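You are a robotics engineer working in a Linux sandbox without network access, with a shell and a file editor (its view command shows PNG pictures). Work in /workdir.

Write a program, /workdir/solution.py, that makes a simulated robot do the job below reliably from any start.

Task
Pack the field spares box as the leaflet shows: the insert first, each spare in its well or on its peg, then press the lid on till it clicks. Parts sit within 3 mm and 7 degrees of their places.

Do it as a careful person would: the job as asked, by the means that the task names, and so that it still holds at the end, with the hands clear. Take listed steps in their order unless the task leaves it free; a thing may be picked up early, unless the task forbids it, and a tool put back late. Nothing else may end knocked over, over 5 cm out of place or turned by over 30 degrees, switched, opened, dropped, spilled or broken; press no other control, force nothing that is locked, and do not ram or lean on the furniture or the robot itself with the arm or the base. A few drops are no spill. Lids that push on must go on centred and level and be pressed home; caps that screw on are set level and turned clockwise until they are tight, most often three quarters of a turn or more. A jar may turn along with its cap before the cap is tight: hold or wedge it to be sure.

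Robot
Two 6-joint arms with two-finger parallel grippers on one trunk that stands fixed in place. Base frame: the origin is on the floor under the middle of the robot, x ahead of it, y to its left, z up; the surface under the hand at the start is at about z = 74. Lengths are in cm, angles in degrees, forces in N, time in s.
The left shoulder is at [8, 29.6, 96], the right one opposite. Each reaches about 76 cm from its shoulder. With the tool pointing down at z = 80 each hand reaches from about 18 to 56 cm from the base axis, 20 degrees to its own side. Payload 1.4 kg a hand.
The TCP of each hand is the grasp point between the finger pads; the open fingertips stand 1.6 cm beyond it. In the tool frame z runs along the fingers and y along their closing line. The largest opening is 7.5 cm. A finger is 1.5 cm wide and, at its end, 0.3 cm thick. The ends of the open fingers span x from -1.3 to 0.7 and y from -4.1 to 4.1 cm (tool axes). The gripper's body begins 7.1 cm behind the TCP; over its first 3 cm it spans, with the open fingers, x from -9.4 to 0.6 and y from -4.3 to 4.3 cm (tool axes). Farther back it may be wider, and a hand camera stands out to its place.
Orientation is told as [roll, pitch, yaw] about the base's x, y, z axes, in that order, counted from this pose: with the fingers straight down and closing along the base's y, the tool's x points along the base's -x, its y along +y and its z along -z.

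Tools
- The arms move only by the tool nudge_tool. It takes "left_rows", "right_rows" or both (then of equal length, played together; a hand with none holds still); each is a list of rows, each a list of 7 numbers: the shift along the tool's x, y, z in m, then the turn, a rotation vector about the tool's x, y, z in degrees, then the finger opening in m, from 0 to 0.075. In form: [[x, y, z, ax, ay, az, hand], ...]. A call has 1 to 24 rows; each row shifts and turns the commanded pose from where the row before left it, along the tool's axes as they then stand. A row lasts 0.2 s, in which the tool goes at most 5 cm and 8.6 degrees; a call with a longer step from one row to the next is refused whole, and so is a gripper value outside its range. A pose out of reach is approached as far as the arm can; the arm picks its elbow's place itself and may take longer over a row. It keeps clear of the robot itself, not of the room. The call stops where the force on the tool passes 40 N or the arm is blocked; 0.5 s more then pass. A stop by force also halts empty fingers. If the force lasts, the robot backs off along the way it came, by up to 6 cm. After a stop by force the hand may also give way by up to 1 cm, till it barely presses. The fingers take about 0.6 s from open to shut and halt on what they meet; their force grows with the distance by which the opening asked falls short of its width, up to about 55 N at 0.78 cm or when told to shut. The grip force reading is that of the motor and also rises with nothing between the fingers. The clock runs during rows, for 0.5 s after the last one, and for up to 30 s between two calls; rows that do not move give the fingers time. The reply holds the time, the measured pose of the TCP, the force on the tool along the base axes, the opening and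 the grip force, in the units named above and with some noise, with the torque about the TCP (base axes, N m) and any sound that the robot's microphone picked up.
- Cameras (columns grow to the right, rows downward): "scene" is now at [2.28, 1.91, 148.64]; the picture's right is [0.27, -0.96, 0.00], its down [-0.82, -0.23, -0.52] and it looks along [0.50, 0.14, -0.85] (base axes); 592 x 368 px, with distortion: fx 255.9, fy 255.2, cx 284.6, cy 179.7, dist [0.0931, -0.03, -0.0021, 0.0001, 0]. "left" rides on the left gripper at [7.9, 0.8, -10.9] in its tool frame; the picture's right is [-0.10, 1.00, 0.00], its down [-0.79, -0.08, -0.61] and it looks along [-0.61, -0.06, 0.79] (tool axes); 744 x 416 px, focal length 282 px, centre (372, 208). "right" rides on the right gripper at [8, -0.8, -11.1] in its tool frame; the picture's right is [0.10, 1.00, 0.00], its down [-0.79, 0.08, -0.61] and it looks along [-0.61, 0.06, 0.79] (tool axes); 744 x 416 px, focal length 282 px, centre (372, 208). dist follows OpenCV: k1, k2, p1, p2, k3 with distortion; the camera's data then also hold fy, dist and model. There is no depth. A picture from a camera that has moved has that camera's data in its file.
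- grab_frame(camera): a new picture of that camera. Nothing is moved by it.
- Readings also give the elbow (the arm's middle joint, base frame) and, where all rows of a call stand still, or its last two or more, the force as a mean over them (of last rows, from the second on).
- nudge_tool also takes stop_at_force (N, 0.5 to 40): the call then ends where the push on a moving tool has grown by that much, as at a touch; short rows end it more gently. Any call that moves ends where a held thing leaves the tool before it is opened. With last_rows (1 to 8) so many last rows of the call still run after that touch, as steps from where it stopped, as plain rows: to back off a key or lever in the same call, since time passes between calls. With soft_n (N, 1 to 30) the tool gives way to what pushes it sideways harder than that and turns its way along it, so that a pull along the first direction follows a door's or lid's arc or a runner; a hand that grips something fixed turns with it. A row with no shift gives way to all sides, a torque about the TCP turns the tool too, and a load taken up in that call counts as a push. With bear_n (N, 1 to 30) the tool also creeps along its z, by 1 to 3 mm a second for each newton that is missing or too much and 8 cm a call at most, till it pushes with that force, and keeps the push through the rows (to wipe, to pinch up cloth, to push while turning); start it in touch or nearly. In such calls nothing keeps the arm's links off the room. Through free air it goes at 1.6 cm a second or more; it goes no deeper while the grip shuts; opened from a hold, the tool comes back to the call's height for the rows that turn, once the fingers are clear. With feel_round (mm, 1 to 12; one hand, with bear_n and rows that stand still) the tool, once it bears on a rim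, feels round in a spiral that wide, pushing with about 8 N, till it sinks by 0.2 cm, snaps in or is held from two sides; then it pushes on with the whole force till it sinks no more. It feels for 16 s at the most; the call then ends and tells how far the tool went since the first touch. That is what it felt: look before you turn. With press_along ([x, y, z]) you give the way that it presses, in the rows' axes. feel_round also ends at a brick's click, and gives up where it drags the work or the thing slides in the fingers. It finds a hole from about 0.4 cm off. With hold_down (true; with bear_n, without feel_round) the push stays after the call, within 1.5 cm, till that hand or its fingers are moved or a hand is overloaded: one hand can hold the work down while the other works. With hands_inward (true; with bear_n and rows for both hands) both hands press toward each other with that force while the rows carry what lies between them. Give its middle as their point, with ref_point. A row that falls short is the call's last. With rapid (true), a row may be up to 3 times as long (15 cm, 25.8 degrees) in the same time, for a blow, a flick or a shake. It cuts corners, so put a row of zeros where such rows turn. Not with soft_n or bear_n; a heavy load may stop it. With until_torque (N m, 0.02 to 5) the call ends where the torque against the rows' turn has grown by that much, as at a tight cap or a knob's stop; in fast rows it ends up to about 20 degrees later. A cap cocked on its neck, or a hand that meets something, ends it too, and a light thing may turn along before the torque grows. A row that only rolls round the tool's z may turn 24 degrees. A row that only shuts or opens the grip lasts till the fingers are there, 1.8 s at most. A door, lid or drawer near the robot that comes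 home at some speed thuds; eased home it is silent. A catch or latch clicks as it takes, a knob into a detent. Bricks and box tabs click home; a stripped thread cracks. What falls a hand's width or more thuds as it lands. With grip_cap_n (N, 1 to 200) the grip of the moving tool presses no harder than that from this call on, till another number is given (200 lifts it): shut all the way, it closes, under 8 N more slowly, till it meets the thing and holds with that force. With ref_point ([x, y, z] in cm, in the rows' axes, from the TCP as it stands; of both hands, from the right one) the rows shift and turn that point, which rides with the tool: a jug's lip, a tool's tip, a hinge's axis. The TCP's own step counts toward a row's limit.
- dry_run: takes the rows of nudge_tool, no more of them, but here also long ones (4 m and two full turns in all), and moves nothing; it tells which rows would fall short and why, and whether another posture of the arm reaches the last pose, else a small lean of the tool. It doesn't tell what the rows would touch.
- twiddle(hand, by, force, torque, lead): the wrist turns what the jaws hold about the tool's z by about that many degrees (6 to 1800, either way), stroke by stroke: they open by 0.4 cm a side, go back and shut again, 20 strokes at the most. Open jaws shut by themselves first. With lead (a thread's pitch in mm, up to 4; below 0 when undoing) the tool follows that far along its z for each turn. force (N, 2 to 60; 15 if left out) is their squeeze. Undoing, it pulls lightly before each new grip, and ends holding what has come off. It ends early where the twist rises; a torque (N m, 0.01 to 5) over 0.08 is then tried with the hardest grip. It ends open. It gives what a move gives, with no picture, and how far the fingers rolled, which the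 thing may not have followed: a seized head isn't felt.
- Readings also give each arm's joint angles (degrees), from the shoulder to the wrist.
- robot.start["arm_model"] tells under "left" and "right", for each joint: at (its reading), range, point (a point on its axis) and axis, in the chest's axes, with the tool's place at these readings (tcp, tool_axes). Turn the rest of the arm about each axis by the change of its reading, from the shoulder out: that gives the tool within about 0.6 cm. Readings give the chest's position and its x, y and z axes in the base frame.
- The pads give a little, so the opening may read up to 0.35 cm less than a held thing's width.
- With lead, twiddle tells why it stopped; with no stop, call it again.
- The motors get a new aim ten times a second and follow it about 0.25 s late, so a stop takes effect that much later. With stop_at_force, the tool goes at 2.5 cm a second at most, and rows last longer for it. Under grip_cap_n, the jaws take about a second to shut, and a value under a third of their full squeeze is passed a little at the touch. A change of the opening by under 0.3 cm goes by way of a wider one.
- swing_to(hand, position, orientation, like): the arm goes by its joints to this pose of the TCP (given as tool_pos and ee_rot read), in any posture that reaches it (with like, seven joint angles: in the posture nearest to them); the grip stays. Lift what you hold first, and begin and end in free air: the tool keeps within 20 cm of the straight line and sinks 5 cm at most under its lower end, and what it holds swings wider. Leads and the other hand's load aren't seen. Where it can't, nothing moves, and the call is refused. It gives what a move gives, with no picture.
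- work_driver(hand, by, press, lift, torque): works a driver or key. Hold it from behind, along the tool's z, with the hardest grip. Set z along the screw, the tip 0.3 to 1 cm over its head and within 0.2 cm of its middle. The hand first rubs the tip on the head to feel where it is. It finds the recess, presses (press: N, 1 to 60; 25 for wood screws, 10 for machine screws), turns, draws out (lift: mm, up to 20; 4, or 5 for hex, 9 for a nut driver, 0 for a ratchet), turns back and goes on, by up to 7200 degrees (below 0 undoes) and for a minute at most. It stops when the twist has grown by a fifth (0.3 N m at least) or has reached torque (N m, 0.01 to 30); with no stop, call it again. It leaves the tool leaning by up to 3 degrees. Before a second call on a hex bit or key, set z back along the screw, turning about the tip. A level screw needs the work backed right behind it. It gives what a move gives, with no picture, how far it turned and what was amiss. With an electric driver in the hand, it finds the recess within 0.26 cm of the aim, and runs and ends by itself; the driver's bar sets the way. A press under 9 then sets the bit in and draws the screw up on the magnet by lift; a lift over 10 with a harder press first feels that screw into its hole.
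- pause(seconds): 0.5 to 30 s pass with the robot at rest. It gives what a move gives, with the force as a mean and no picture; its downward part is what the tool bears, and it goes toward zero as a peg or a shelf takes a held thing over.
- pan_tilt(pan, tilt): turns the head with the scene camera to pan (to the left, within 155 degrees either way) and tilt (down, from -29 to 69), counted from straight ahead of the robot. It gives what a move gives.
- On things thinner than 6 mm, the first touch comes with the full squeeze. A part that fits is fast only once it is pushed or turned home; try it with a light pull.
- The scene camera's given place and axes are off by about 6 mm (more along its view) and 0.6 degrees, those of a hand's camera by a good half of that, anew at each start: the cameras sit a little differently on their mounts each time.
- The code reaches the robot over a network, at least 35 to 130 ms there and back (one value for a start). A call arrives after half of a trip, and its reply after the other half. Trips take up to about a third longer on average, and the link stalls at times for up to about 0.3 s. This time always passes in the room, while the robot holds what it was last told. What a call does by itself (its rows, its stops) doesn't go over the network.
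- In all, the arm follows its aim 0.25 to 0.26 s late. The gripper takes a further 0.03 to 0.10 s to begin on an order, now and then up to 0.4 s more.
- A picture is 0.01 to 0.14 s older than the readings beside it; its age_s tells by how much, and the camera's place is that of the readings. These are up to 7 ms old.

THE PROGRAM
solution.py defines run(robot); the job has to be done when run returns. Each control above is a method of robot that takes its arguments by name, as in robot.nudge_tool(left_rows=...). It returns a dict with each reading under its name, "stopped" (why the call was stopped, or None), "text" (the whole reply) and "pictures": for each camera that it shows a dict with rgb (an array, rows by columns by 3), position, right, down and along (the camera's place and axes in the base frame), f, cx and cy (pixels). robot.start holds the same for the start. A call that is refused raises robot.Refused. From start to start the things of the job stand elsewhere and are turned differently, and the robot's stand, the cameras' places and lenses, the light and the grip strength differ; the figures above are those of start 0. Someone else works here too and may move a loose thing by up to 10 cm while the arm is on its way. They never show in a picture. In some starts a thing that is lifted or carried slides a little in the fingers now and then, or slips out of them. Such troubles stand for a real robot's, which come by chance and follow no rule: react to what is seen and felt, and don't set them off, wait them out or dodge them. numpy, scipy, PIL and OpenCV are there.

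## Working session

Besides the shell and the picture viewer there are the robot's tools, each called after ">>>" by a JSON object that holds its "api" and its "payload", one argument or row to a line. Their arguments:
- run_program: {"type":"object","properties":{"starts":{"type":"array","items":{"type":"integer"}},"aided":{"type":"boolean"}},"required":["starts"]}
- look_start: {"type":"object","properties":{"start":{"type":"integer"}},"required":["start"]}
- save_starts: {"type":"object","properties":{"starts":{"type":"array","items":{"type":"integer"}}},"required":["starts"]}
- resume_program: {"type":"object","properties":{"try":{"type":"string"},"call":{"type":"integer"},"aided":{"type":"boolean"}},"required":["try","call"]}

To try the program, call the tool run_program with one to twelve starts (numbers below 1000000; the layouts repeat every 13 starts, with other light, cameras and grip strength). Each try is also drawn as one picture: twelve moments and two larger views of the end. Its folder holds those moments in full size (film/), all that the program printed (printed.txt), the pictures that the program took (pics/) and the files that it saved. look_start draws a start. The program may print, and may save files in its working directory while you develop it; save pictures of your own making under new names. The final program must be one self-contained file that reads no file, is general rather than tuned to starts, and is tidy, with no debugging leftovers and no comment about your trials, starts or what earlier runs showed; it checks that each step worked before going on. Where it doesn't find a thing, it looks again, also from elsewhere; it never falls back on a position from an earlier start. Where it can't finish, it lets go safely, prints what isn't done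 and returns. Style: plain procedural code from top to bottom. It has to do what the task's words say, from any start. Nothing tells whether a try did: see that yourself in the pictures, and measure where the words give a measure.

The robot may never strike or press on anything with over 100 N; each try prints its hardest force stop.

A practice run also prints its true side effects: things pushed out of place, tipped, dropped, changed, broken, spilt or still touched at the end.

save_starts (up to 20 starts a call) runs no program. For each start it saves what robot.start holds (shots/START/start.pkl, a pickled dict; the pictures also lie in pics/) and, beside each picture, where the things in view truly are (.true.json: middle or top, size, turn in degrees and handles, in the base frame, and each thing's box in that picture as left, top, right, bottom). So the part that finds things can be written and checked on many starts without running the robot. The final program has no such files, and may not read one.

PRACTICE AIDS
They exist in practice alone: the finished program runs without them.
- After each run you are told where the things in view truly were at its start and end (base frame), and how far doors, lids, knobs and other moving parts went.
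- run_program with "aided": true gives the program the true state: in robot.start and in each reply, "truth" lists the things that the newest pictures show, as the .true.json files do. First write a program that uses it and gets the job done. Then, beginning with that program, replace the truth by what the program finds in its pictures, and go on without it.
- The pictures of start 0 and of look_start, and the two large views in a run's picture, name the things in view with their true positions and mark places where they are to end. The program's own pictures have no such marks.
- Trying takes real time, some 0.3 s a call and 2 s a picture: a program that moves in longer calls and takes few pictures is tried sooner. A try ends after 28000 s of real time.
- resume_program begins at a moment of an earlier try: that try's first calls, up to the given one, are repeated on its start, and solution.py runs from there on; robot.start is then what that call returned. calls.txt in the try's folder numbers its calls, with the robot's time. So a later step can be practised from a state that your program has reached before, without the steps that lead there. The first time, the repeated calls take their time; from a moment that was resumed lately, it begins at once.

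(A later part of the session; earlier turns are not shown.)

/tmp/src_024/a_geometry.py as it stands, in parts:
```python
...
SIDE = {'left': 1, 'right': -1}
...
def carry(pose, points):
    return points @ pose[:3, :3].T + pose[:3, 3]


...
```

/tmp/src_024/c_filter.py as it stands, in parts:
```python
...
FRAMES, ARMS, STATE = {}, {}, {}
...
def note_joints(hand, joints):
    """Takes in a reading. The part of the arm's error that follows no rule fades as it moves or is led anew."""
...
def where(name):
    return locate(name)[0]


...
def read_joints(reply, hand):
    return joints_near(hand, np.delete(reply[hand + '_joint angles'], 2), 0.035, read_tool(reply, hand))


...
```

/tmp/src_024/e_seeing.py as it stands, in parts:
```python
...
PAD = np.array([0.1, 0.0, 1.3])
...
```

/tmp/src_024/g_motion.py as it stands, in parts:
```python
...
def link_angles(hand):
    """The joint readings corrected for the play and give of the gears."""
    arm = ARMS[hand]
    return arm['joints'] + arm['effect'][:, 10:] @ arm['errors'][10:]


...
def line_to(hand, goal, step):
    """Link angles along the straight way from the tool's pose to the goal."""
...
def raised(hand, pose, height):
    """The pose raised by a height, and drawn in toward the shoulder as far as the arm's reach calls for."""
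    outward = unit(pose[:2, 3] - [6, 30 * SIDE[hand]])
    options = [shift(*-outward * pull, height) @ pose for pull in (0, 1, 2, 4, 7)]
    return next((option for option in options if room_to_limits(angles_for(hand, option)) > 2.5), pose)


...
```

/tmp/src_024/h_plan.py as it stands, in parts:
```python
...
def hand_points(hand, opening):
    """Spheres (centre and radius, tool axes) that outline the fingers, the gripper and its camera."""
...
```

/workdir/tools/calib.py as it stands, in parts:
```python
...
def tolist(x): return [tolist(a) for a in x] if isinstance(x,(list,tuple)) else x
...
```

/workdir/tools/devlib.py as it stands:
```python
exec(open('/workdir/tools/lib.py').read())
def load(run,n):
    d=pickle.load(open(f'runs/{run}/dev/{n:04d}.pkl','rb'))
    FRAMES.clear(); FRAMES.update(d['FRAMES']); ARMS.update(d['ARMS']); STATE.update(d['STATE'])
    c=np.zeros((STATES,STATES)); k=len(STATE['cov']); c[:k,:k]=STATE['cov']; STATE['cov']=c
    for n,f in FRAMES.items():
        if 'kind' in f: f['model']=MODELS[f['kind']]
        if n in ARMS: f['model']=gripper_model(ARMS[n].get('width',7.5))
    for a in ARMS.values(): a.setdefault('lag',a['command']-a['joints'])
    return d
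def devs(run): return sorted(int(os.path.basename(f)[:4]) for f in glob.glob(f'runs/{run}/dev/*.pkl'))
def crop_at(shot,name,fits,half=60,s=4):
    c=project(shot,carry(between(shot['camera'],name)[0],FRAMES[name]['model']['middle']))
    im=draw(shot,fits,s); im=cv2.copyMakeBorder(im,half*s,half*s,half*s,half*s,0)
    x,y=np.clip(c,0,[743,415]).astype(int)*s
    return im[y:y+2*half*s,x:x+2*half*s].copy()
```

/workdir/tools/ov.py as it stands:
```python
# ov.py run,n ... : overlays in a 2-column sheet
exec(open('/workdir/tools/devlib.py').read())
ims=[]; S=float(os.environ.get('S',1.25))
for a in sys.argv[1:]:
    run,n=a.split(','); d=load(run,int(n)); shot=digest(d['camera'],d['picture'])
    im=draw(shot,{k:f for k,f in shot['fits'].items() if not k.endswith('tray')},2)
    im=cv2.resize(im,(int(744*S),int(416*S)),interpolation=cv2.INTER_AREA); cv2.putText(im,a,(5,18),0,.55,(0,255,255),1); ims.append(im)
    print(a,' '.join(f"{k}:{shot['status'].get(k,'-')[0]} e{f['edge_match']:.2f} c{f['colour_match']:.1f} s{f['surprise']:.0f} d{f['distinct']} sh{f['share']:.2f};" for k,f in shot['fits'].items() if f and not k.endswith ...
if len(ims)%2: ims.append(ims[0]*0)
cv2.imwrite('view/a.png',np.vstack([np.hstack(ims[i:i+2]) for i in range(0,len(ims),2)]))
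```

```bash
cd /workdir && cat > tools/track.py <<'EOF'
# track.py RUN KINDWORD [from to]: true pose of a thing whenever it changes
import pickle,sys
log=pickle.load(open(f'/workdir/runs/{sys.argv[1]}/calls.pkl','rb')); last={}
a,b=(int(sys.argv[3]),int(sys.argv[4])) if len(sys.argv)>3 else (0,1e9)
for n,k,kw,r,c in log:
    T=[(t['centre'],t['foot_top_z'],t['yaw'],t['tilt']) for t in r.get('truth') or [] if sys.argv[2] in t['name']]
    if T and T!=last and a<=n<=b: print(n,round(r.get('clock',0)),k,T); last=T
EOF
python3 tools/track.py 024_start1 oil 280 1200; export OMP_NUM_THREADS=1; python3 tools/ov.py 024_start1,316 024_start1,321 024_start1,334 024_start1,361
```

```text
280 388 nudge_tool [([56.1, 11.6, 78.4], [76.4, 80.5], -151.0, 0)]
281 389 nudge_tool [([56.1, 11.7, 78.4], [76.4, 80.5], -151.0, 0)]
282 390 nudge_tool [([55.8, 11.8, 78.1], [76.1, 80.1], -151.0, 0)]
283 390 nudge_tool [([56.0, 11.7, 78.3], [76.3, 80.3], -151.0, 0)]
284 391 nudge_tool [([56.1, 11.6, 78.4], [76.4, 80.5], -151.0, 0)]
286 393 nudge_tool [([56.0, 11.7, 78.3], [76.3, 80.3], -151.0, 0)]
287 394 nudge_tool [([55.7, 11.8, 78.1], [76.0, 80.1], -151.0, 0)]
289 396 nudge_tool [([55.9, 11.7, 78.2], [76.2, 80.2], -151.0, 0)]
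290 396 nudge_tool [([56.1, 11.7, 78.4], [76.4, 80.4], -151.0, 0)]
292 398 nudge_tool [([56.1, 11.6, 78.4], [76.3, 80.4], -151.0, 0)]
293 399 nudge_tool [([55.9, 11.7, 78.2], [76.2, 80.2], -151.0, 0)]
299 404 nudge_tool [([55.9, 11.6, 78.2], [76.2, 80.2], -151.0, 0)]
300 405 nudge_tool [([55.9, 11.6, 78.3], [76.2, 80.3], -151.0, 0)]
301 0 grab_frame [([55.9, 11.6, 78.3], [76.3, 80.3], -151.0, 0)]
305 408 nudge_tool [([55.8, 11.7, 78.2], [76.1, 80.2], -151.0, 0)]
306 409 nudge_tool [([55.9, 11.6, 78.3], [76.3, 80.3], -151.0, 0)]
307 410 nudge_tool [([56.0, 11.6, 78.4], [76.4, 80.4], -151.0, 0)]
310 412 nudge_tool [([55.9, 11.6, 78.1], [76.1, 80.1], -151.0, 0)]
312 414 nudge_tool [([55.9, 11.6, 78.1], [76.0, 80.1], -151.0, 0)]
313 415 nudge_tool [([55.7, 11.7, 77.4], [75.4, 79.5], -151.0, 1)]
314 416 nudge_tool [([55.7, 11.7, 76.9], [74.9, 78.9], -151.0, 1)]
315 417 nudge_tool [([55.8, 11.6, 76.7], [74.7, 78.7], -151.0, 1)]
318 420 nudge_tool [([56.0, 11.6, 76.7], [74.7, 78.7], -151.0, 0)]
319 422 nudge_tool [([55.6, 11.5, 76.9], [74.7, 79.2], -149.0, 13)]
433 782 nudge_tool [([55.9, 11.7, 76.7], [74.7, 78.7], -150.0, 0)]
436 785 nudge_tool [([56.0, 11.7, 76.7], [74.7, 78.7], -150.0, 0)]
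553 927 nudge_tool [([55.9, 11.7, 76.7], [74.7, 78.7], -150.0, 0)]
619 996 nudge_tool [([55.9, 11.8, 76.7], [74.7, 78.7], -149.0, 0)]
621 998 nudge_tool [([55.9, 11.7, 76.7], [74.7, 78.7], -149.0, 0)]
622 998 nudge_tool [([56.0, 11.7, 76.7], [74.7, 78.7], -149.0, 0)]
627 1003 nudge_tool [([56.0, 11.6, 76.7], [74.7, 78.7], -150.0, 0)]
692 1071 nudge_tool [([55.9, 11.6, 76.7], [74.7, 78.7], -150.0, 0)]
695 1074 nudge_tool [([56.0, 11.6, 76.7], [74.7, 78.7], -150.0, 0)]
844 1273 nudge_tool [([55.9, 11.6, 76.7], [74.7, 78.7], -150.0, 0)]
024_start1,316 box:s e0.87 c1.0 s2 d88 sh0.30; insert:s e0.92 c1.0 s3 d237 sh0.55; pot:s e0.81 c1.0 s3 d61 sh0.70; oil:s e0.78 c0.8 s0 d46 sh0.54; filter 1:s e0.60 c0.8 s1 d23 sh0.84; nut 1:s e0.72 c0.0 s2 d17 sh0.58;
024_start1,321 left:- e0.73 c0.0 s1 d119 sh1.00; box:s e0.88 c1.0 s3 d81 sh0.27; insert:s e0.92 c0.9 s2 d166 sh0.38; pot:s e0.78 c1.0 s4 d58 sh0.71; oil:m e0.26 c0.9 s4 d52 sh0.73; filter 1:s e0.68 c0.8 s2 d20 sh0.82; primer:s e0.90 c0.6 s0 d20 sh0.81; sprocket:s e0.97 c1.0 s4 d35 sh0.74; nut 1:s e0.82 c1.0 s0 d28 sh1.00; nut 2:s e0.81 c1.0 s0 d33 sh0.85;
024_start1,334 left:- e0.83 c0.0 s0 d123 sh1.00; box:s e0.96 c1.0 s5 d105 sh0.38; lid:s e0.95 c0.9 s0 d51 sh0.26; insert:s e0.84 c1.0 s3 d243 sh0.70; pot:s e0.90 c0.9 s5 d51 sh0.71; filter 1:s e0.76 c0.9 s8 d49 sh1.00; primer:s e0.88 c0.7 s1 d18 sh0.79; sprocket:s e0.99 c1.0 s13 d42 sh0.57; nut 2:s e0.69 c0.9 s0 d19 sh1.00;
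024_start1,361 left:- e0.83 c0.0 s0 d124 sh1.00; box:s e0.95 c1.0 s3 d112 sh0.42; insert:s e0.86 c0.9 s3 d264 sh0.77; pot:s e0.88 c0.9 s4 d47 sh0.68; filter 1:s e0.72 c0.8 s0 d31 sh1.00; primer:s e0.95 c0.7 s0 d17 sh0.78; sprocket:s e0.96 c1.0 s0 d55 sh1.00; nut 1:s e0.89 c1.0 s1 d43 sh1.00;
```

View /workdir/view/a.png

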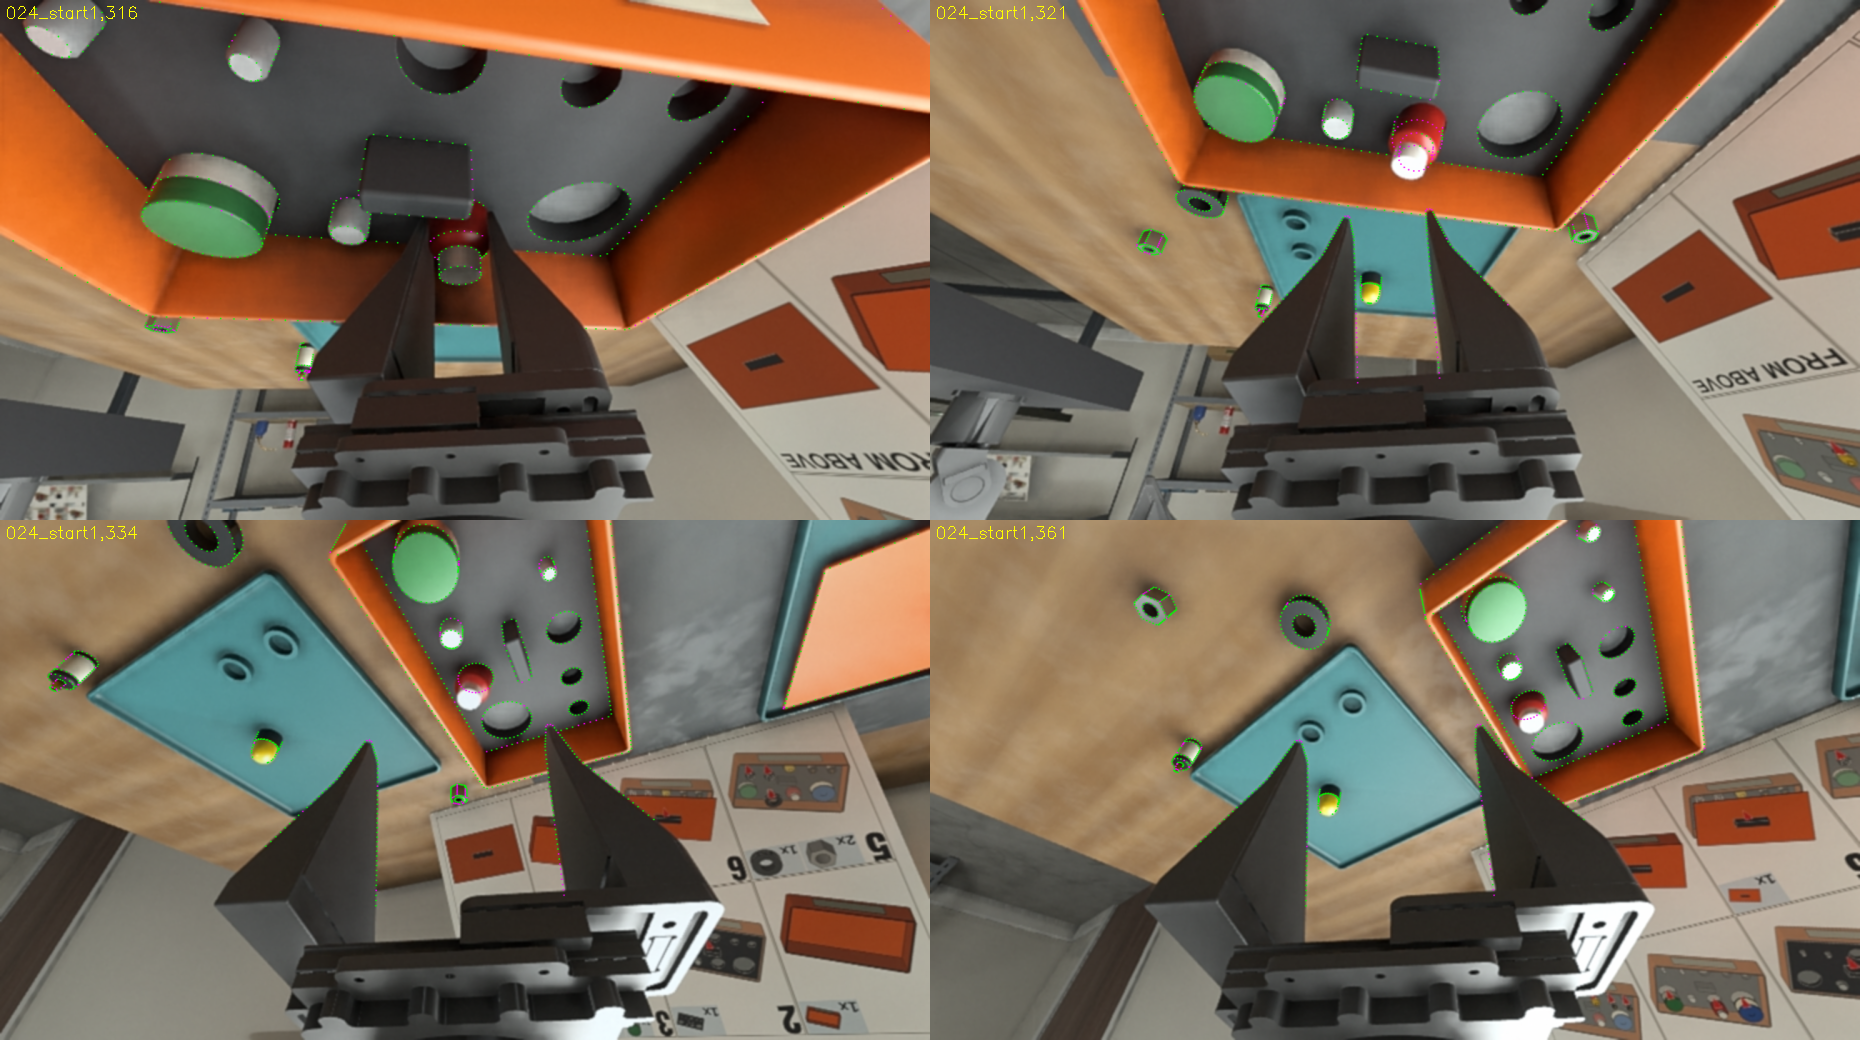

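```bash
cd /workdir && export OMP_NUM_THREADS=1 && cat tools/devlib.py | head -40; cat > /tmp/t9.py <<'EOF'
exec(open('/workdir/tools/devlib.py').read())
import re
for run in sys.argv[1:]:
    log=pickle.load(open(f'runs/{run}/calls.pkl','rb')); L={e[0]:e for e in log}
    txt=open(f'runs/{run}/printed.txt').read().split('\n'); cur=None
    for l in txt:
        m=re.match(r'\[(\d+) .*===== (.*?) (left|right) (-?\d+)',l)
        if m: cur=m.groups()
        m=re.match(r'\[(\d+) \d+s\] pushed',l)
        if m and cur[1]!='insert':
            n=int(m.group(1)); h=cur[2]; d=load(run,n); out=[]
            def P(k):
                note_joints(h,read_joints(L[k][3],h)); return where(h)
            T0=P(n-1); pad0=carry(T0,PAD); ydir=T0[:3,1]
            k=n+1
            while L[k][1]!='grab_frame':
                T=P(k); dlt=carry(T,PAD)-pad0; out.append(f"[{dlt@ydir*10:+.1f} {dlt@np.cross(ydir,[0,0,1])*10:+.1f} z{dlt[2]*10:.0f}]"); k+=1
            print(run,n,cur[1:],*out)
EOF
python3 /tmp/t9.py 024_start1 024_start9 021_start0 021_start4
```

```text
exec(open('/workdir/tools/lib.py').read())
def load(run,n):
    d=pickle.load(open(f'runs/{run}/dev/{n:04d}.pkl','rb'))
    FRAMES.clear(); FRAMES.update(d['FRAMES']); ARMS.update(d['ARMS']); STATE.update(d['STATE'])
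    c=np.zeros((STATES,STATES)); k=len(STATE['cov']); c[:k,:k]=STATE['cov']; STATE['cov']=c
    for n,f in FRAMES.items():
        if 'kind' in f: f['model']=MODELS[f['kind']]
        if n in ARMS: f['model']=gripper_model(ARMS[n].get('width',7.5))
    for a in ARMS.values(): a.setdefault('lag',a['command']-a['joints'])
    return d
def devs(run): return sorted(int(os.path.basename(f)[:4]) for f in glob.glob(f'runs/{run}/dev/*.pkl'))
def crop_at(shot,name,fits,half=60,s=4):
    c=project(shot,carry(between(shot['camera'],name)[0],FRAMES[name]['model']['middle']))
    im=draw(shot,fits,s); im=cv2.copyMakeBorder(im,half*s,half*s,half*s,half*s,0)
    x,y=np.clip(c,0,[743,415]).astype(int)*s
    return im[y:y+2*half*s,x:x+2*half*s].copy()
024_start1 189 ('pot', 'left', '-8') [+0.9 +0.6 z2] [+1.1 +0.9 z2] [+6.8 -2.4 z45] [+10.7 -4.4 z80]
024_start1 316 ('oil', 'left', '24') [+0.3 -0.4 z1] [-1.4 +0.1 z1] [-9.4 -5.4 z37] [-15.5 -8.3 z72]
024_start1 434 ('reel', 'left', '30') [+1.0 +1.2 z1] [+0.8 +1.2 z1] [-1.4 -2.2 z36] [-4.6 -7.6 z60] [-5.2 -10.9 z71]
024_start1 555 ('primer', 'left', '8') [-0.3 -0.9 z0] [+0.2 -1.0 z1] [-7.7 -3.4 z33] [-7.8 -2.3 z78]
024_start1 625 ('filter 1', 'left', '36') [+0.0 +0.7 z2] [+0.8 +1.2 z2] [+3.1 -0.1 z47] [+3.3 -2.1 z82]
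024_start1 694 ('filter 2', 'left', '24') [+0.4 +0.2 z1] [+0.7 +0.3 z1] [+3.6 -4.3 z40] [+4.7 -9.1 z71]
024_start1 848 ('nut 1', 'left', '0') [-0.4 +0.7 z1] [+0.1 -0.2 z1] [-4.2 -3.5 z43] [-7.3 -4.5 z74]
024_start1 967 ('nut 2', 'left', '8') [+0.9 +0.5 z1] [+0.7 +0.7 z2] [+2.4 -2.0 z48] [+3.3 -6.4 z78]
024_start1 1032 ('sprocket', 'left', '16') [-0.0 +1.1 z1] [+0.1 +1.2 z1] [-4.5 -2.8 z45] [-7.5 -5.8 z76]
024_start9 185 ('pot', 'left', '36') [-0.8 -0.3 z1] [-0.9 -0.5 z1] [-4.4 -2.0 z51] [-7.9 -2.1 z82]
024_start9 307 ('oil', 'left', '24') [+1.5 -0.9 z1] [+1.7 -1.0 z1] [-1.7 -4.6 z44] [-4.6 -6.0 z77]
024_start9 350 ('reel', 'left', '30') [-0.1 +0.7 z2] [-0.6 +1.1 z2] [+1.5 +0.9 z49] [+1.4 -0.1 z80]
024_start9 533 ('primer', 'left', '8') [+0.3 -0.2 z1] [-1.8 -0.9 z1] [-6.0 -3.2 z45] [-9.9 -4.2 z80]
024_start9 608 ('filter 1', 'left', '30') [-0.1 +0.9 z2] [-0.1 +0.8 z2] [+2.4 -1.2 z46] [+3.2 -2.9 z77]
024_start9 715 ('filter 2', 'left', '16') [-0.6 +0.2 z1] [-0.9 +0.2 z1] [+2.0 -1.7 z44] [+3.5 -2.9 z76]
024_start9 821 ('nut 1', 'left', '0') [+0.9 +0.2 z1] [+0.8 +0.1 z1] [+4.1 -1.9 z45] [+4.8 -3.6 z75]
024_start9 863 ('nut 2', 'left', '0') [-0.1 -0.2 z1] [-0.1 -0.2 z1] [+1.1 -1.3 z48] [+1.1 -2.8 z78]
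024_start9 903 ('sprocket', 'left', '0') [-0.3 +0.9 z1] [-0.7 +0.9 z1] [+1.2 +2.5 z46] [+4.8 +3.3 z82]
021_start0 189 ('pot', 'left', '36') [+1.0 +0.2 z2] [+0.6 +0.5 z2] [-0.1 -3.1 z45] [+0.1 -5.4 z75]
021_start0 243 ('oil', 'left', '36') [+0.9 +0.4 z1] [+0.9 +0.4 z1] [+2.6 -1.9 z50] [+3.2 -3.5 z79]
021_start0 300 ('reel', 'left', '42') [+1.4 +1.6 z2] [+0.2 +0.8 z2] [+3.8 +2.2 z52] [+6.7 +0.1 z80]
021_start0 405 ('primer', 'left', '8') [+1.3 +0.3 z1] [+1.3 +0.4 z1] [+3.6 -4.2 z46] [+4.0 -6.6 z78]
021_start0 733 ('filter 1', 'left', '16') [+0.7 -0.0 z1] [+1.3 -0.4 z2] [+8.8 +1.0 z50] [+14.0 +1.1 z80]
021_start0 794 ('filter 2', 'left', '0') [+0.5 -1.0 z1] [+0.5 -0.3 z1] [+7.7 -2.4 z46] [+12.2 -4.0 z77]
021_start0 854 ('nut 1', 'left', '0') [+0.2 -1.0 z1] [+1.0 -2.0 z2] [-4.6 -5.8 z47] [-9.7 -7.8 z74]
021_start0 985 ('nut 2', 'left', '0') [+0.5 -0.5 z2] [+0.5 +1.1 z2] [+7.4 -0.4 z49] [+12.2 -3.2 z75]
021_start0 1066 ('sprocket', 'left', '24') [+0.9 +0.7 z1] [+1.1 +0.7 z2] [+6.5 -3.3 z48] [+7.5 -6.8 z77]
021_start4 188 ('pot', 'left', '36') [-0.8 -0.0 z1] [-0.6 +0.4 z1] [-1.3 +1.0 z54] [-2.1 +1.3 z78]
021_start4 238 ('oil', 'left', '0') [-0.2 +0.5 z1] [-0.3 +0.6 z1] [-3.3 -0.7 z52] [-5.5 -2.2 z80]
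021_start4 355 ('reel', 'left', '-8') [+0.1 -1.3 z1] [+0.2 -1.3 z1] [-0.1 -3.6 z52] [-0.5 -6.0 z79]
021_start4 464 ('primer', 'left', '16') [-0.4 +1.1 z1] [-1.6 +0.8 z1] [-5.3 -0.7 z50] [-8.5 -2.0 z80]
021_start4 580 ('filter 1', 'left', '8') [-0.5 -0.0 z1] [-0.5 +0.1 z1] [+1.2 +0.1 z52] [+2.9 +0.1 z78]
021_start4 651 ('filter 2', 'left', '8') [+0.6 +0.6 z1] [+0.6 +0.7 z1] [+3.8 -1.2 z49] [+5.1 -3.7 z77]
021_start4 747 ('nut 1', 'left', '16') [+0.4 +0.6 z1] [+0.8 +0.7 z2] [+2.4 -1.8 z49] [+4.5 -4.2 z76]
021_start4 794 ('nut 2', 'left', '16') [+0.1 +0.5 z1] [+0.2 +0.3 z1] [+1.7 -2.3 z48] [+4.1 -4.5 z75]
021_start4 883 ('sprocket', 'left', '0') [-0.4 +1.2 z1] [-0.5 +0.8 z1] [-0.5 +1.1 z51] [-0.8 +0.6 z79]
```

```bash
cd /workdir && export OMP_NUM_THREADS=1 && cat > /tmp/t10.py <<'EOF'
exec(open('/workdir/tools/devlib.py').read())
import re
for run in sys.argv[1:]:
    log=pickle.load(open(f'runs/{run}/calls.pkl','rb')); L={e[0]:e for e in log}
    txt=open(f'runs/{run}/printed.txt').read().split('\n'); cur=None
    for l in txt:
        m=re.match(r'\[(\d+) .*===== (.*?) (left|right) (-?\d+)',l)
        if m: cur=m.groups()
        m=re.match(r'\[(\d+) \d+s\] pushed',l)
        if m and cur[1]!='insert':
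            n=int(m.group(1)); h=cur[2]; d=load(run,n); out=[]
            def P(k):
                note_joints(h,read_joints(L[k][3],h)); return where(h),link_angles(h).copy()
            T0,q0=P(n+2); want=line_to(h,raised(h,T0,4.5),1.2)[-1]-q0
            T1,q1=P(n+3); dlt=carry(T1,PAD)-carry(T0,PAD)
            print(cur[1][:5].ljust(5),(dlt*10).round(0),'want',want.round(1),'err',(q1-q0-want).round(1),'lag0',(L[n+2][4][h]-q0).round(1),'lag1',(L[n+3][4][h]-q1).round(1))
EOF
python3 /tmp/t10.py 024_start1 024_start9 021_start0 | sed 's/  */ /g'
```

```text
pot [-6. 2. 43.] want [-0. -3.5 -3.9 7.4 0. -0. ] err [-0. 0.3 0.2 1. -0. -0. ] lag0 [ 0.2 0.2 -0.3 0.1 0.2 0.1] lag1 [ 0. -1.8 -0.9 0.9 0.3 0.1]
oil [-9. 4. 35.] want [-0. -2.7 -5.2 7.9 0. -0. ] err [-0.2 0.4 1.3 0.4 -0. -0. ] lag0 [ 0. 0.4 -0.3 0.1 0.2 -0.1] lag1 [ 0.1 -1.5 -1.8 1.3 0.1 -0.2]
reel [-4. 1. 35.] want [-0. -2.8 -4.9 7.7 0. -0. ] err [-0. 1.4 -0.7 0.9 0. 0. ] lag0 [-0. 0.4 -0.3 0.3 -0. -0. ] lag1 [-0. -2.6 0.1 0.4 0. -0.2]
prime [-7. 3. 32.] want [-0. -2.2 -6. 8.2 0. -0. ] err [-0.2 1.7 -0.2 0.9 0. -0. ] lag0 [ 0.2 0.5 -0.1 -0.1 -0. 0.1] lag1 [ 0.1 -2.6 -0.1 0.3 0.1 -0.1]
filte [-2. 2. 44.] want [-0. -4.2 -2.9 7.1 0. -0. ] err [-0.1 -0. 0. 0.5 0. 0. ] lag0 [ 0. -0. 0. 0. -0.2 0.2] lag1 [-0. -1.9 -0.8 1.2 0.1 -0.1]
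filte [-4. 3. 39.] want [-0. -3.3 -4.3 7.6 0. -0. ] err [-0.2 0.5 0.2 0.6 -0. 0. ] lag0 [ 0. 0.3 -0.3 0.2 0. 0.1] lag1 [ 0.1 -1.9 -0.9 1. 0.2 -0. ]
nut 1 [-4. 4. 42.] want [-0. -3.6 -4. 7.6 0. -0. ] err [-0.3 0.4 0.1 0.7 0.1 -0. ] lag0 [ 0.1 0. -0.2 -0. -0. 0. ] lag1 [ 0.1 -1.8 -0.7 0.8 0. -0.3]
nut 2 [-3. 1. 47.] want [-0. -4.1 -3.7 7.8 0. -0. ] err [-0.1 -0.2 -0.1 0.9 -0. -0.1] lag0 [ 0.1 -0. -0.1 -0. 0. 0.1] lag1 [-0. -1.7 -0.8 0.9 0.2 0. ]
sproc [-4. 4. 44.] want [-0. -3. -4.8 7.8 0. -0. ] err [-0.2 -0.1 0.5 0.6 0. -0.1] lag0 [-0.2 0.1 -0.2 0.1 -0.2 -0.1] lag1 [-0.1 -1.6 -1.3 1.1 -0. -0.4]
pot [-1. 2. 50.] want [-0. -4.5 -3.1 7.6 0. -0. ] err [-0.3 -0.5 -0.2 1. -0.1 -0.1] lag0 [-0.1 -0.1 -0.3 0. 0.1 -0.1] lag1 [ 0.1 -1.7 -1.2 1. 0.1 -0.4]
oil [-4. 3. 43.] want [-0. -3.8 -3.8 7.6 -0. -0. ] err [-0.2 -0.2 0.6 0.3 -0. -0.1] lag0 [ 0.1 -0.1 -0.1 0.2 0.1 -0.1] lag1 [-0.1 -1.7 -1.6 1.3 0. -0.5]
reel [ 1. 2. 48.] want [-0. -4.1 -3.3 7.4 -0. -0. ] err [-0.3 -0.1 -0.5 0.5 -0.1 -0.1] lag0 [-0.1 -0.1 -0.4 0. 0.1 -0.1] lag1 [ 0.1 -2. -1.2 1.3 0.1 -0.4]
prime [-3. 2. 44.] want [-0. -3.7 -4. 7.6 0. -0. ] err [-0.2 0.1 0.2 0.5 0. -0.1] lag0 [-0. 0.1 -0.1 -0.5 0.1 -0.1] lag1 [ 0. -1.8 -1.4 1.1 0.1 -0.4]
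filte [-3. 2. 44.] want [-0. -4. -3.4 7.4 -0. -0. ] err [-0.1 0. -0. 0.8 -0. 0. ] lag0 [ 0.2 -0.1 0. 0. 0.1 0.1] lag1 [ 0.1 -2. -0.8 0.8 0. -0.3]
filte [-2. 2. 43.] want [-0. -3.4 -4.3 7.6 0. -0. ] err [-0.2 -0.1 0.7 -0.2 -0.1 -0. ] lag0 [-0. -0.1 -0.3 0. 0.1 -0.1] lag1 [ 0. -1.7 -1.7 1.7 0.1 -0.4]
nut 1 [-2. 3. 44.] want [-0. -3.8 -3.8 7.6 0. -0. ] err [-0.3 0.3 -0.2 0.7 -0. 0. ] lag0 [ 0.2 0.2 -0.3 0. 0.2 0.1] lag1 [ 0.2 -2. -1.1 1. 0.2 -0.4]
nut 2 [-1. 1. 47.] want [-0. -4.4 -3.3 7.8 0. -0. ] err [-0.1 -0.2 -0.2 0.5 0. -0.1] lag0 [-0. -0.2 -0.1 -0.1 0.1 -0.1] lag1 [-0.1 -1.9 -1. 1.1 0.2 -0.5]
sproc [-1. 2. 45.] want [-0. -4. -3.5 7.6 0. -0. ] err [-0.2 -0.1 0.2 0.1 -0.1 -0. ] lag0 [ 0.1 -0.2 -0.3 0.2 0.1 -0.1] lag1 [ 0.1 -1.9 -1.5 1.6 0.1 -0.5]
pot [-3. 2. 43.] want [-0. -4.9 -2.7 7.6 -0. -0. ] err [-0.1 -0.1 0.2 0.5 0. -0.1] lag0 [-0. 0. -0.2 -0.2 -0.1 0.1] lag1 [ 0. -1.6 -1.3 1.2 -0.3 -0.3]
oil [-2. 2. 49.] want [-0. -5.2 -2.6 7.9 -0. -0. ] err [-0.1 -0.5 -0.3 1.4 0. -0. ] lag0 [ 0. -0.1 -0.3 0.2 -0.1 0.1] lag1 [ 0.1 -1.7 -1.1 1. -0.2 -0.3]
reel [ 0. 3. 50.] want [-0. -5.8 -2.2 8. -0. -0. ] err [-0.3 -0.5 -0.6 1.4 -0. -0.1] lag0 [ 0.1 -0.1 -0.2 0.1 -0. 0.2] lag1 [ 0.2 -1.7 -0.6 0.8 -0.2 -0.2]
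prime [-4. 3. 45.] want [-0. -3.9 -3.7 7.7 -0. -0. ] err [-0.2 -0.4 0.8 0.4 -0. -0. ] lag0 [ 0.1 -0.1 -0.2 0.1 -0.1 0. ] lag1 [ 0.1 -1.6 -1.8 1.4 -0.1 -0.4]
filte [-6. 2. 48.] want [-0. -4.1 -3.7 7.8 0. -0. ] err [-0.2 -0.8 0.6 1. -0. 0. ] lag0 [-0. -0.1 -0. -0.5 -0.1 -0.1] lag1 [-0. -1.3 -1.5 0.8 -0. -0.5]
filte [-6. 1. 45.] want [-0. -3.8 -3.7 7.6 0. -0. ] err [-0.1 0.1 0.2 1. -0. -0. ] lag0 [-0. 0. -0.1 -0.3 -0.2 -0. ] lag1 [-0. -1.8 -1.1 0.6 -0. -0.3]
nut 1 [-5. 4. 45.] want [-0.1 -3.5 -4. 7.6 0. -0.1] err [-0.2 0.3 -0.4 1.6 0.1 -0.3] lag0 [ 0.2 0.2 -0.2 -0.1 -0.1 0.1] lag1 [-0.2 -1.9 -0.5 0.1 -0.2 -0.5]
nut 2 [-5. 4. 47.] want [-0. -3.1 -4.6 7.7 0. -0. ] err [-0.2 -0.3 0.3 1.3 0.1 0. ] lag0 [ 0.1 -0.1 -0.1 -0.1 -0.1 0.1] lag1 [-0.1 -1.7 -1.1 0.4 -0.1 -0.5]
sproc [-4. 5. 47.] want [-0. -3.9 -3.6 7.6 -0. -0. ] err [-0.3 -0.3 -0.3 1.7 -0. -0.1] lag0 [ 0.1 -0.1 -0.5 0.1 0. 0.1] lag1 [ 0. -1.9 -1. 0.3 -0.2 -0.3]
```

```bash
cd /workdir && export OMP_NUM_THREADS=1 && python3 tools/ov.py 024_start9,363 024_start9,375 024_start9,390 024_start9,394 | cut -c1-400; python3 tools/track.py 024_start9 primer 355 432; cat > /tmp/t11.py <<'EOF'
exec(open('/workdir/tools/devlib.py').read())
run,h,a,b=sys.argv[1],sys.argv[2],int(sys.argv[3]),int(sys.argv[4])
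log=pickle.load(open(f'runs/{run}/calls.pkl','rb')); L={e[0]:e for e in log}
d=load(run,min(n for n in devs(run) if n>=b))
for k in range(a,b+1):
    if L[k][1]=='grab_frame': continue
    note_joints(h,read_joints(L[k][3],h)); T=where(h); q=link_angles(h)
    print(k,carry(T,PAD).round(2),'tilt',round(np.degrees(np.arccos(-T[2,2])),1),'cam z',carry(T,np.array([8,.8*SIDE[h],-11]))[2].round(2),'q',q.round(1),'lag',(L[k][4][h]-q).round(1),L[k][3][h+'_wrist_force'])
EOF
python3 /tmp/t11.py 024_start9 right 361 386 | sed 's/  */ /g'
```

```text
024_start9,363 right:- e0.80 c0.0 s0 d132 sh1.00; filter 2:s e0.94 c1.0 s4 d44 sh0.57; primer:s e0.84 c0.9 s1 d46 sh1.00; nut 1:s e0.86 c1.0 s1 d54 sh0.90;
024_start9,375 right:- e0.76 c0.0 s0 d131 sh1.00; filter 2:h e0.94 c1.0 s2 d23 sh0.31; primer:s e0.79 c0.8 s8 d48 sh1.00; nut 1:h e0.81 c0.0 s1 d15 sh0.26;
024_start9,390 filter 2:s e0.86 c0.9 s2 d52 sh1.00; primer:s e0.55 c0.7 s4 d38 sh0.76; sprocket:s e0.92 c0.9 s2 d60 sh1.00; nut 1:s e0.89 c1.0 s1 d46 sh1.00;
024_start9,394 box:s e0.85 c1.0 s3 d202 sh0.90; lid:s e0.93 c0.9 s1 d46 sh0.64; insert:s e0.73 c1.0 s6 d56 sh0.21; reel:h e0.89 c0.0 s10 d11 sh0.13; oil:h e0.67 c1.0 s3 d18 sh0.31; primer:s e0.42 c0.5 s0 d37 sh0.77; nut 2:s e0.95 c1.0 s13 d32 sh0.42;
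355 0 grab_frame [([46.3, -23.4, 75.1], [73.6, 76.5], -139.0, 97)]
386 543 nudge_tool [([46.9, -23.0, 75.1], [73.5, 76.7], -11.0, 90)]
387 545 nudge_tool [([46.4, -22.9, 78.9], [77.4, 80.5], -11.0, 90)]
388 547 nudge_tool [([45.6, -22.7, 82.6], [81.0, 84.1], -11.0, 90)]
389 548 nudge_tool [([45.0, -22.5, 84.3], [82.7, 85.9], -11.0, 91)]
390 0 grab_frame [([44.9, -22.5, 84.3], [82.8, 85.9], -11.0, 91)]
391 556 nudge_tool [([33.4, 5.4, 85.2], [83.2, 87.2], -173.0, 25)]
392 557 nudge_tool [([30.6, 8.7, 83.5], [81.7, 85.4], -161.0, 12)]
393 558 swing_to [([30.8, 8.9, 83.6], [81.8, 85.5], -160.0, 12)]
394 0 grab_frame [([30.7, 8.9, 83.6], [81.8, 85.5], -160.0, 12)]
395 562 nudge_tool [([31.9, 10.6, 75.8], [74.0, 77.6], -162.0, 16)]
396 563 nudge_tool [([31.9, 10.7, 75.8], [74.0, 77.6], -162.0, 16)]
397 563 nudge_tool [([31.9, 10.5, 76.0], [74.2, 77.9], -162.0, 16)]
398 564 nudge_tool [([31.9, 10.5, 76.1], [74.3, 77.9], -162.0, 16)]
400 566 nudge_tool [([32.1, 10.8, 76.3], [74.5, 78.1], -162.0, 15)]
401 567 nudge_tool [([32.0, 10.6, 75.9], [74.1, 77.7], -162.0, 16)]
402 567 nudge_tool [([32.0, 10.6, 75.8], [74.0, 77.6], -162.0, 16)]
403 568 nudge_tool [([32.0, 10.7, 75.8], [74.0, 77.6], -162.0, 16)]
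404 569 nudge_tool [([32.0, 10.7, 75.8], [73.9, 77.6], -162.0, 16)]
405 570 nudge_tool [([32.1, 10.8, 75.8], [73.9, 77.6], -163.0, 18)]
407 572 nudge_tool [([32.2, 10.9, 75.8], [73.9, 77.6], -163.0, 19)]
408 572 nudge_tool [([32.2, 11.0, 75.8], [73.9, 77.7], -164.0, 19)]
409 573 nudge_tool [([32.3, 11.1, 75.8], [73.9, 77.7], -164.0, 20)]
410 574 nudge_tool [([32.3, 11.2, 75.8], [73.9, 77.7], -164.0, 20)]
411 575 nudge_tool [([32.4, 11.3, 75.8], [73.8, 77.8], -166.0, 22)]
412 576 nudge_tool [([37.3, 18.6, 75.1], [73.5, 76.7], 144.0, 90)]
361 [ 47.13 -23.89 77.81] tilt 43.0 cam z 92.12 q [-12.7 56.8 85.1 50.8 44.9 70.4] lag [ 0.3 1.4 -1.5 -0.8 -1.2 0.9] [-3.8, 0.9, 1.8]
362 [ 46.56 -23.78 77.36] tilt 43.3 cam z 91.69 q [-12.7 57.2 86. 50.8 44.9 70.5] lag [ 0. 1.2 -0. 0.2 -0.7 0.5] [0.0, -0.2, 0.6]
364 [ 47.03 -24.24 75.26] tilt 42.8 cam z 89.61 q [-13.1 60.7 84.2 48.7 45.3 70.3] lag [-0.6 1.9 -1.6 -1.6 0.8 -1.1] [-4.8, 2.1, 5.8]
365 [ 47.03 -24.21 75.26] tilt 43.0 cam z 89.61 q [-13.1 61.2 83.3 49.9 45.2 70.3] lag [-0.4 2. -1.1 -1. 0.1 -0. ] [-4.0, 1.9, 5.7]
366 [ 47.09 -24.21 75.19] tilt 43.2 cam z 89.55 q [-13.1 61.8 82.3 50.9 45.2 70.4] lag [-0.4 2.8 -1.1 -2.1 0.1 -0.1] [-3.6, 0.5, 8.5]
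367 [ 47.05 -24.2 75.24] tilt 43.2 cam z 89.6 q [-13.1 61.6 82.6 50.7 45.2 70.5] lag [-0.4 0.5 2.2 -3.2 0.1 -0.2] [4.6, -2.2, 8.5]
368 [ 47.05 -24.22 75.27] tilt 43.2 cam z 89.62 q [-13.1 61.3 83.1 50. 45.1 70.5] lag [-0.3 0.8 2.2 -3.2 0.2 -0.2] [3.8, -2.2, 9.8]
369 [ 47.06 -24.21 75.28] tilt 43.2 cam z 89.62 q [-13.1 61.1 83.6 49.5 45. 70.7] lag [-0.3 1.6 2.5 -3.6 0.3 -0.4] [5.0, -2.7, 13.2]
370 [ 47.09 -24.2 75.27] tilt 43.3 cam z 89.62 q [-13.1 61.5 82.9 50.3 45. 70.7] lag [-0.3 2.6 -0.5 -0.9 0.3 -0.4] [-3.3, 1.5, 7.9]
371 [ 47.05 -24.18 75.27] tilt 43.3 cam z 89.62 q [-13.1 61.4 83. 50.2 45. 70.7] lag [-0.3 2.7 2.3 -3.1 0.3 -0.5] [1.8, -1.8, 12.3]
372 [ 47.03 -24.15 75.26] tilt 43.3 cam z 89.61 q [-13.1 61.4 83.1 50.2 45. 70.7] lag [-0.4 3.2 2.8 -3.8 0.3 -0.4] [3.2, -3.7, 14.6]
373 [ 46.89 -24.16 75.3 ] tilt 44.0 cam z 89.62 q [-13.3 61.3 83.7 49.8 44.4 70.8] lag [-0.2 3.6 2.7 -4.1 0.9 -0.5] [4.9, -2.9, 17.6]
374 [ 46.96 -24.27 75.37] tilt 44.3 cam z 89.67 q [-13.6 61.1 84.3 49.1 43.9 71.2] lag [ 0.1 4.2 2.9 -4.2 1.4 -1. ] [5.4, -3.4, 18.8]
376 [ 47.28 -24.56 75.46] tilt 44.4 cam z 89.75 q [-13.9 61.5 83.3 49.7 43.8 71.2] lag [-0.1 4.3 0.1 -1.2 1.5 -1. ] [-1.5, 0.1, 13.9]
377 [ 47.17 -24.18 75.46] tilt 44.5 cam z 89.75 q [-13.4 61.4 83.4 49.7 43.8 71.3] lag [ 0.4 4.7 1.4 -1.3 1.5 -1. ] [1.1, -2.4, 16.6]
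378 [ 47.19 -24.16 75.45] tilt 44.5 cam z 89.74 q [-13.4 61.5 83.3 49.8 43.8 71.3] lag [ 0.5 4.7 0.9 -1.3 1.5 -1. ] [-0.3, -0.5, 16.3]
379 [ 47.19 -24.16 75.45] tilt 44.5 cam z 89.74 q [-13.4 61.5 83.3 49.8 43.8 71.3] lag [ 0.6 4.7 0.9 -1.3 1.5 -1. ] [-0.2, -1.3, 15.7]
380 [ 47.16 -24.14 75.45] tilt 44.5 cam z 89.74 q [-13.4 61.5 83.3 49.9 43.8 71.2] lag [ 0.7 4.7 1.4 -1.4 1.5 -1. ] [0.2, -1.8, 16.0]
381 [ 47.19 -24.15 75.44] tilt 44.5 cam z 89.74 q [-13.4 61.7 82.8 50.3 43.8 71.2] lag [ 0.8 4.5 1.3 -1.9 1.5 -1. ] [0.0, -1.2, 15.9]
382 [ 47.18 -24.14 75.45] tilt 44.5 cam z 89.75 q [-13.3 61.7 83. 50.2 43.8 71.2] lag [ 0.8 3.9 2.8 -3.4 1.5 -1. ] [3.8, -4.7, 17.1]
383 [ 47.01 -24.15 75.39] tilt 44.6 cam z 89.69 q [-13.4 61.6 83.3 50.2 43.8 71.2] lag [ 1. 3.9 2.9 -3.9 1.5 -1. ] [3.4, -4.5, 17.4]
384 [ 46.97 -24.13 75.38] tilt 44.6 cam z 89.68 q [-13.4 61.5 83.5 50. 43.8 71.2] lag [ 1.1 4. 3.1 -4.2 1.5 -1. ] [4.6, -5.6, 18.9]
385 [ 47.24 -24.11 75.43] tilt 44.6 cam z 89.73 q [-13.3 62.2 82.1 51.1 43.8 71.2] lag [ 1.1 4.2 0.9 -1.8 1.5 -1. ] [-2.7, -2.6, 14.4]
386 [ 47.12 -24.04 75.47] tilt 44.9 cam z 89.76 q [-13.2 62.3 81.9 51.7 43.7 71.2] lag [ 1.1 4. 1. -2.4 1.6 -0.9] [-1.2, -3.4, 15.0]
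```

View /workdir/view/a.png

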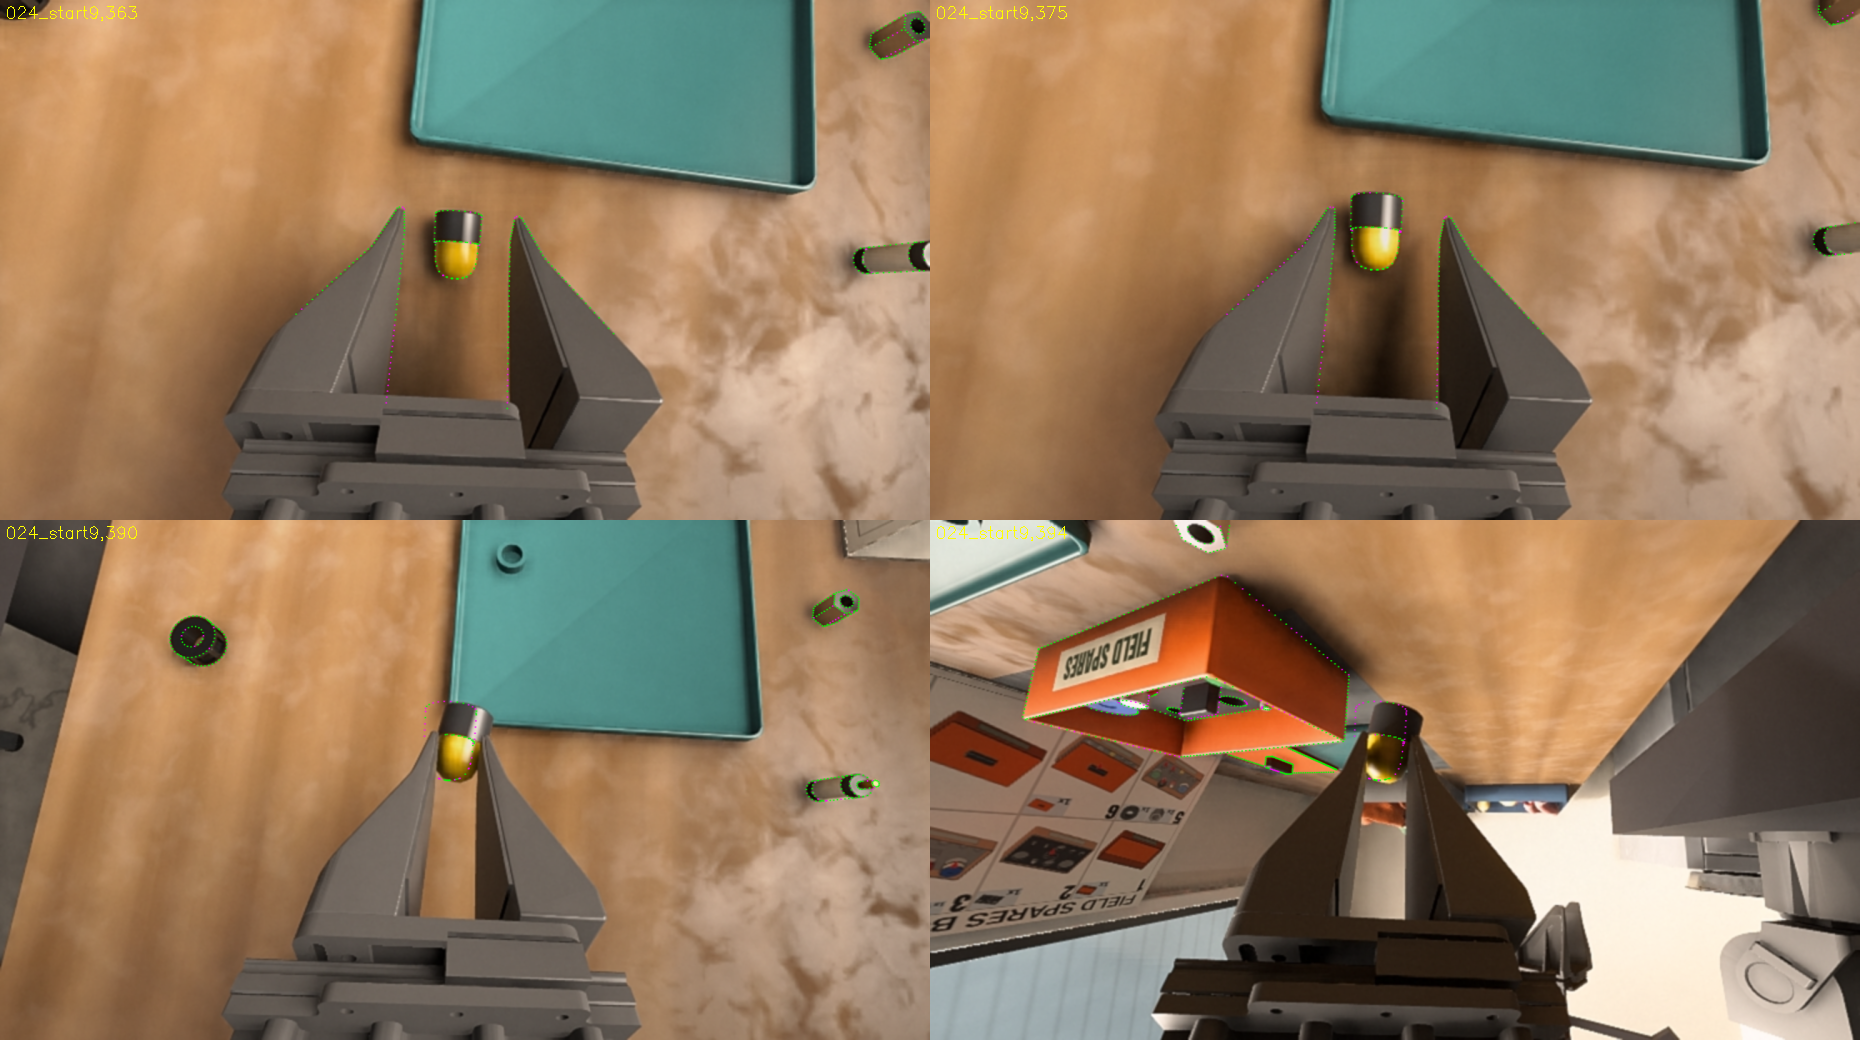

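```bash
cd /workdir && export OMP_NUM_THREADS=1 && grep -n "FINGER" -A3 src/b_models.py | head -30; cat >> /tmp/t11.py <<'EOF'
    if k in (364,370,380):
        sp=hand_points(h,ARMS[h]['opening']); z=carry(T,sp[:,:3])[:,2]-sp[:,3]; o=np.argsort(z)[:4]; print('   LOW',T[2,:3].round(2),[(sp[i,:3].round(1).tolist(),z[i].round(2)) for i in o], 'corner',carry(T,np.array([[-9.4,4.3,-7.1],[-9.4,-4.3,-7.1]]))[:,2])
EOF
python3 /tmp/t11.py 024_start9 right 361 386 | grep LOW
```

```text
33:FINGER = [(1.55, -0.43, 0.72, 0.24), (-1.05, -2.4, 0.72, 0.67), (-4.4, -4.8, 0.72, 2.0), (-7.1, -7.0, 0.72, 2.1)]
34-OPEN = 7.5
35-
36-
--
211:                     for z, back, front, thick in FINGER])
212-
213-
214-def gripper_model(opening):
   LOW [ 0.68  0.04 -0.73] [([-0.4, -0.2, 1.6], np.float64(74.71)), ([-0.4, 0.0, 1.6], np.float64(74.72)), ([-0.4, -0.0, 1.6], np.float64(74.72)), ([-0.4, 0.2, 1.6], np.float64(74.73))] corner [75.18 74.8 ]
   LOW [ 0.69  0.02 -0.73] [([-0.4, -0.2, 1.6], np.float64(74.72)), ([-0.4, 0.0, 1.6], np.float64(74.72)), ([-0.4, -0.0, 1.6], np.float64(74.72)), ([-0.4, 0.2, 1.6], np.float64(74.73))] corner [74.95 74.77]
   LOW [ 0.7   0.02 -0.71] [([-0.4, -0.2, 1.6], np.float64(74.9)), ([-0.4, 0.0, 1.6], np.float64(74.9)), ([-0.4, -0.0, 1.6], np.float64(74.9)), ([-0.4, 0.2, 1.6], np.float64(74.91))] corner [74.87 74.7 ]
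```

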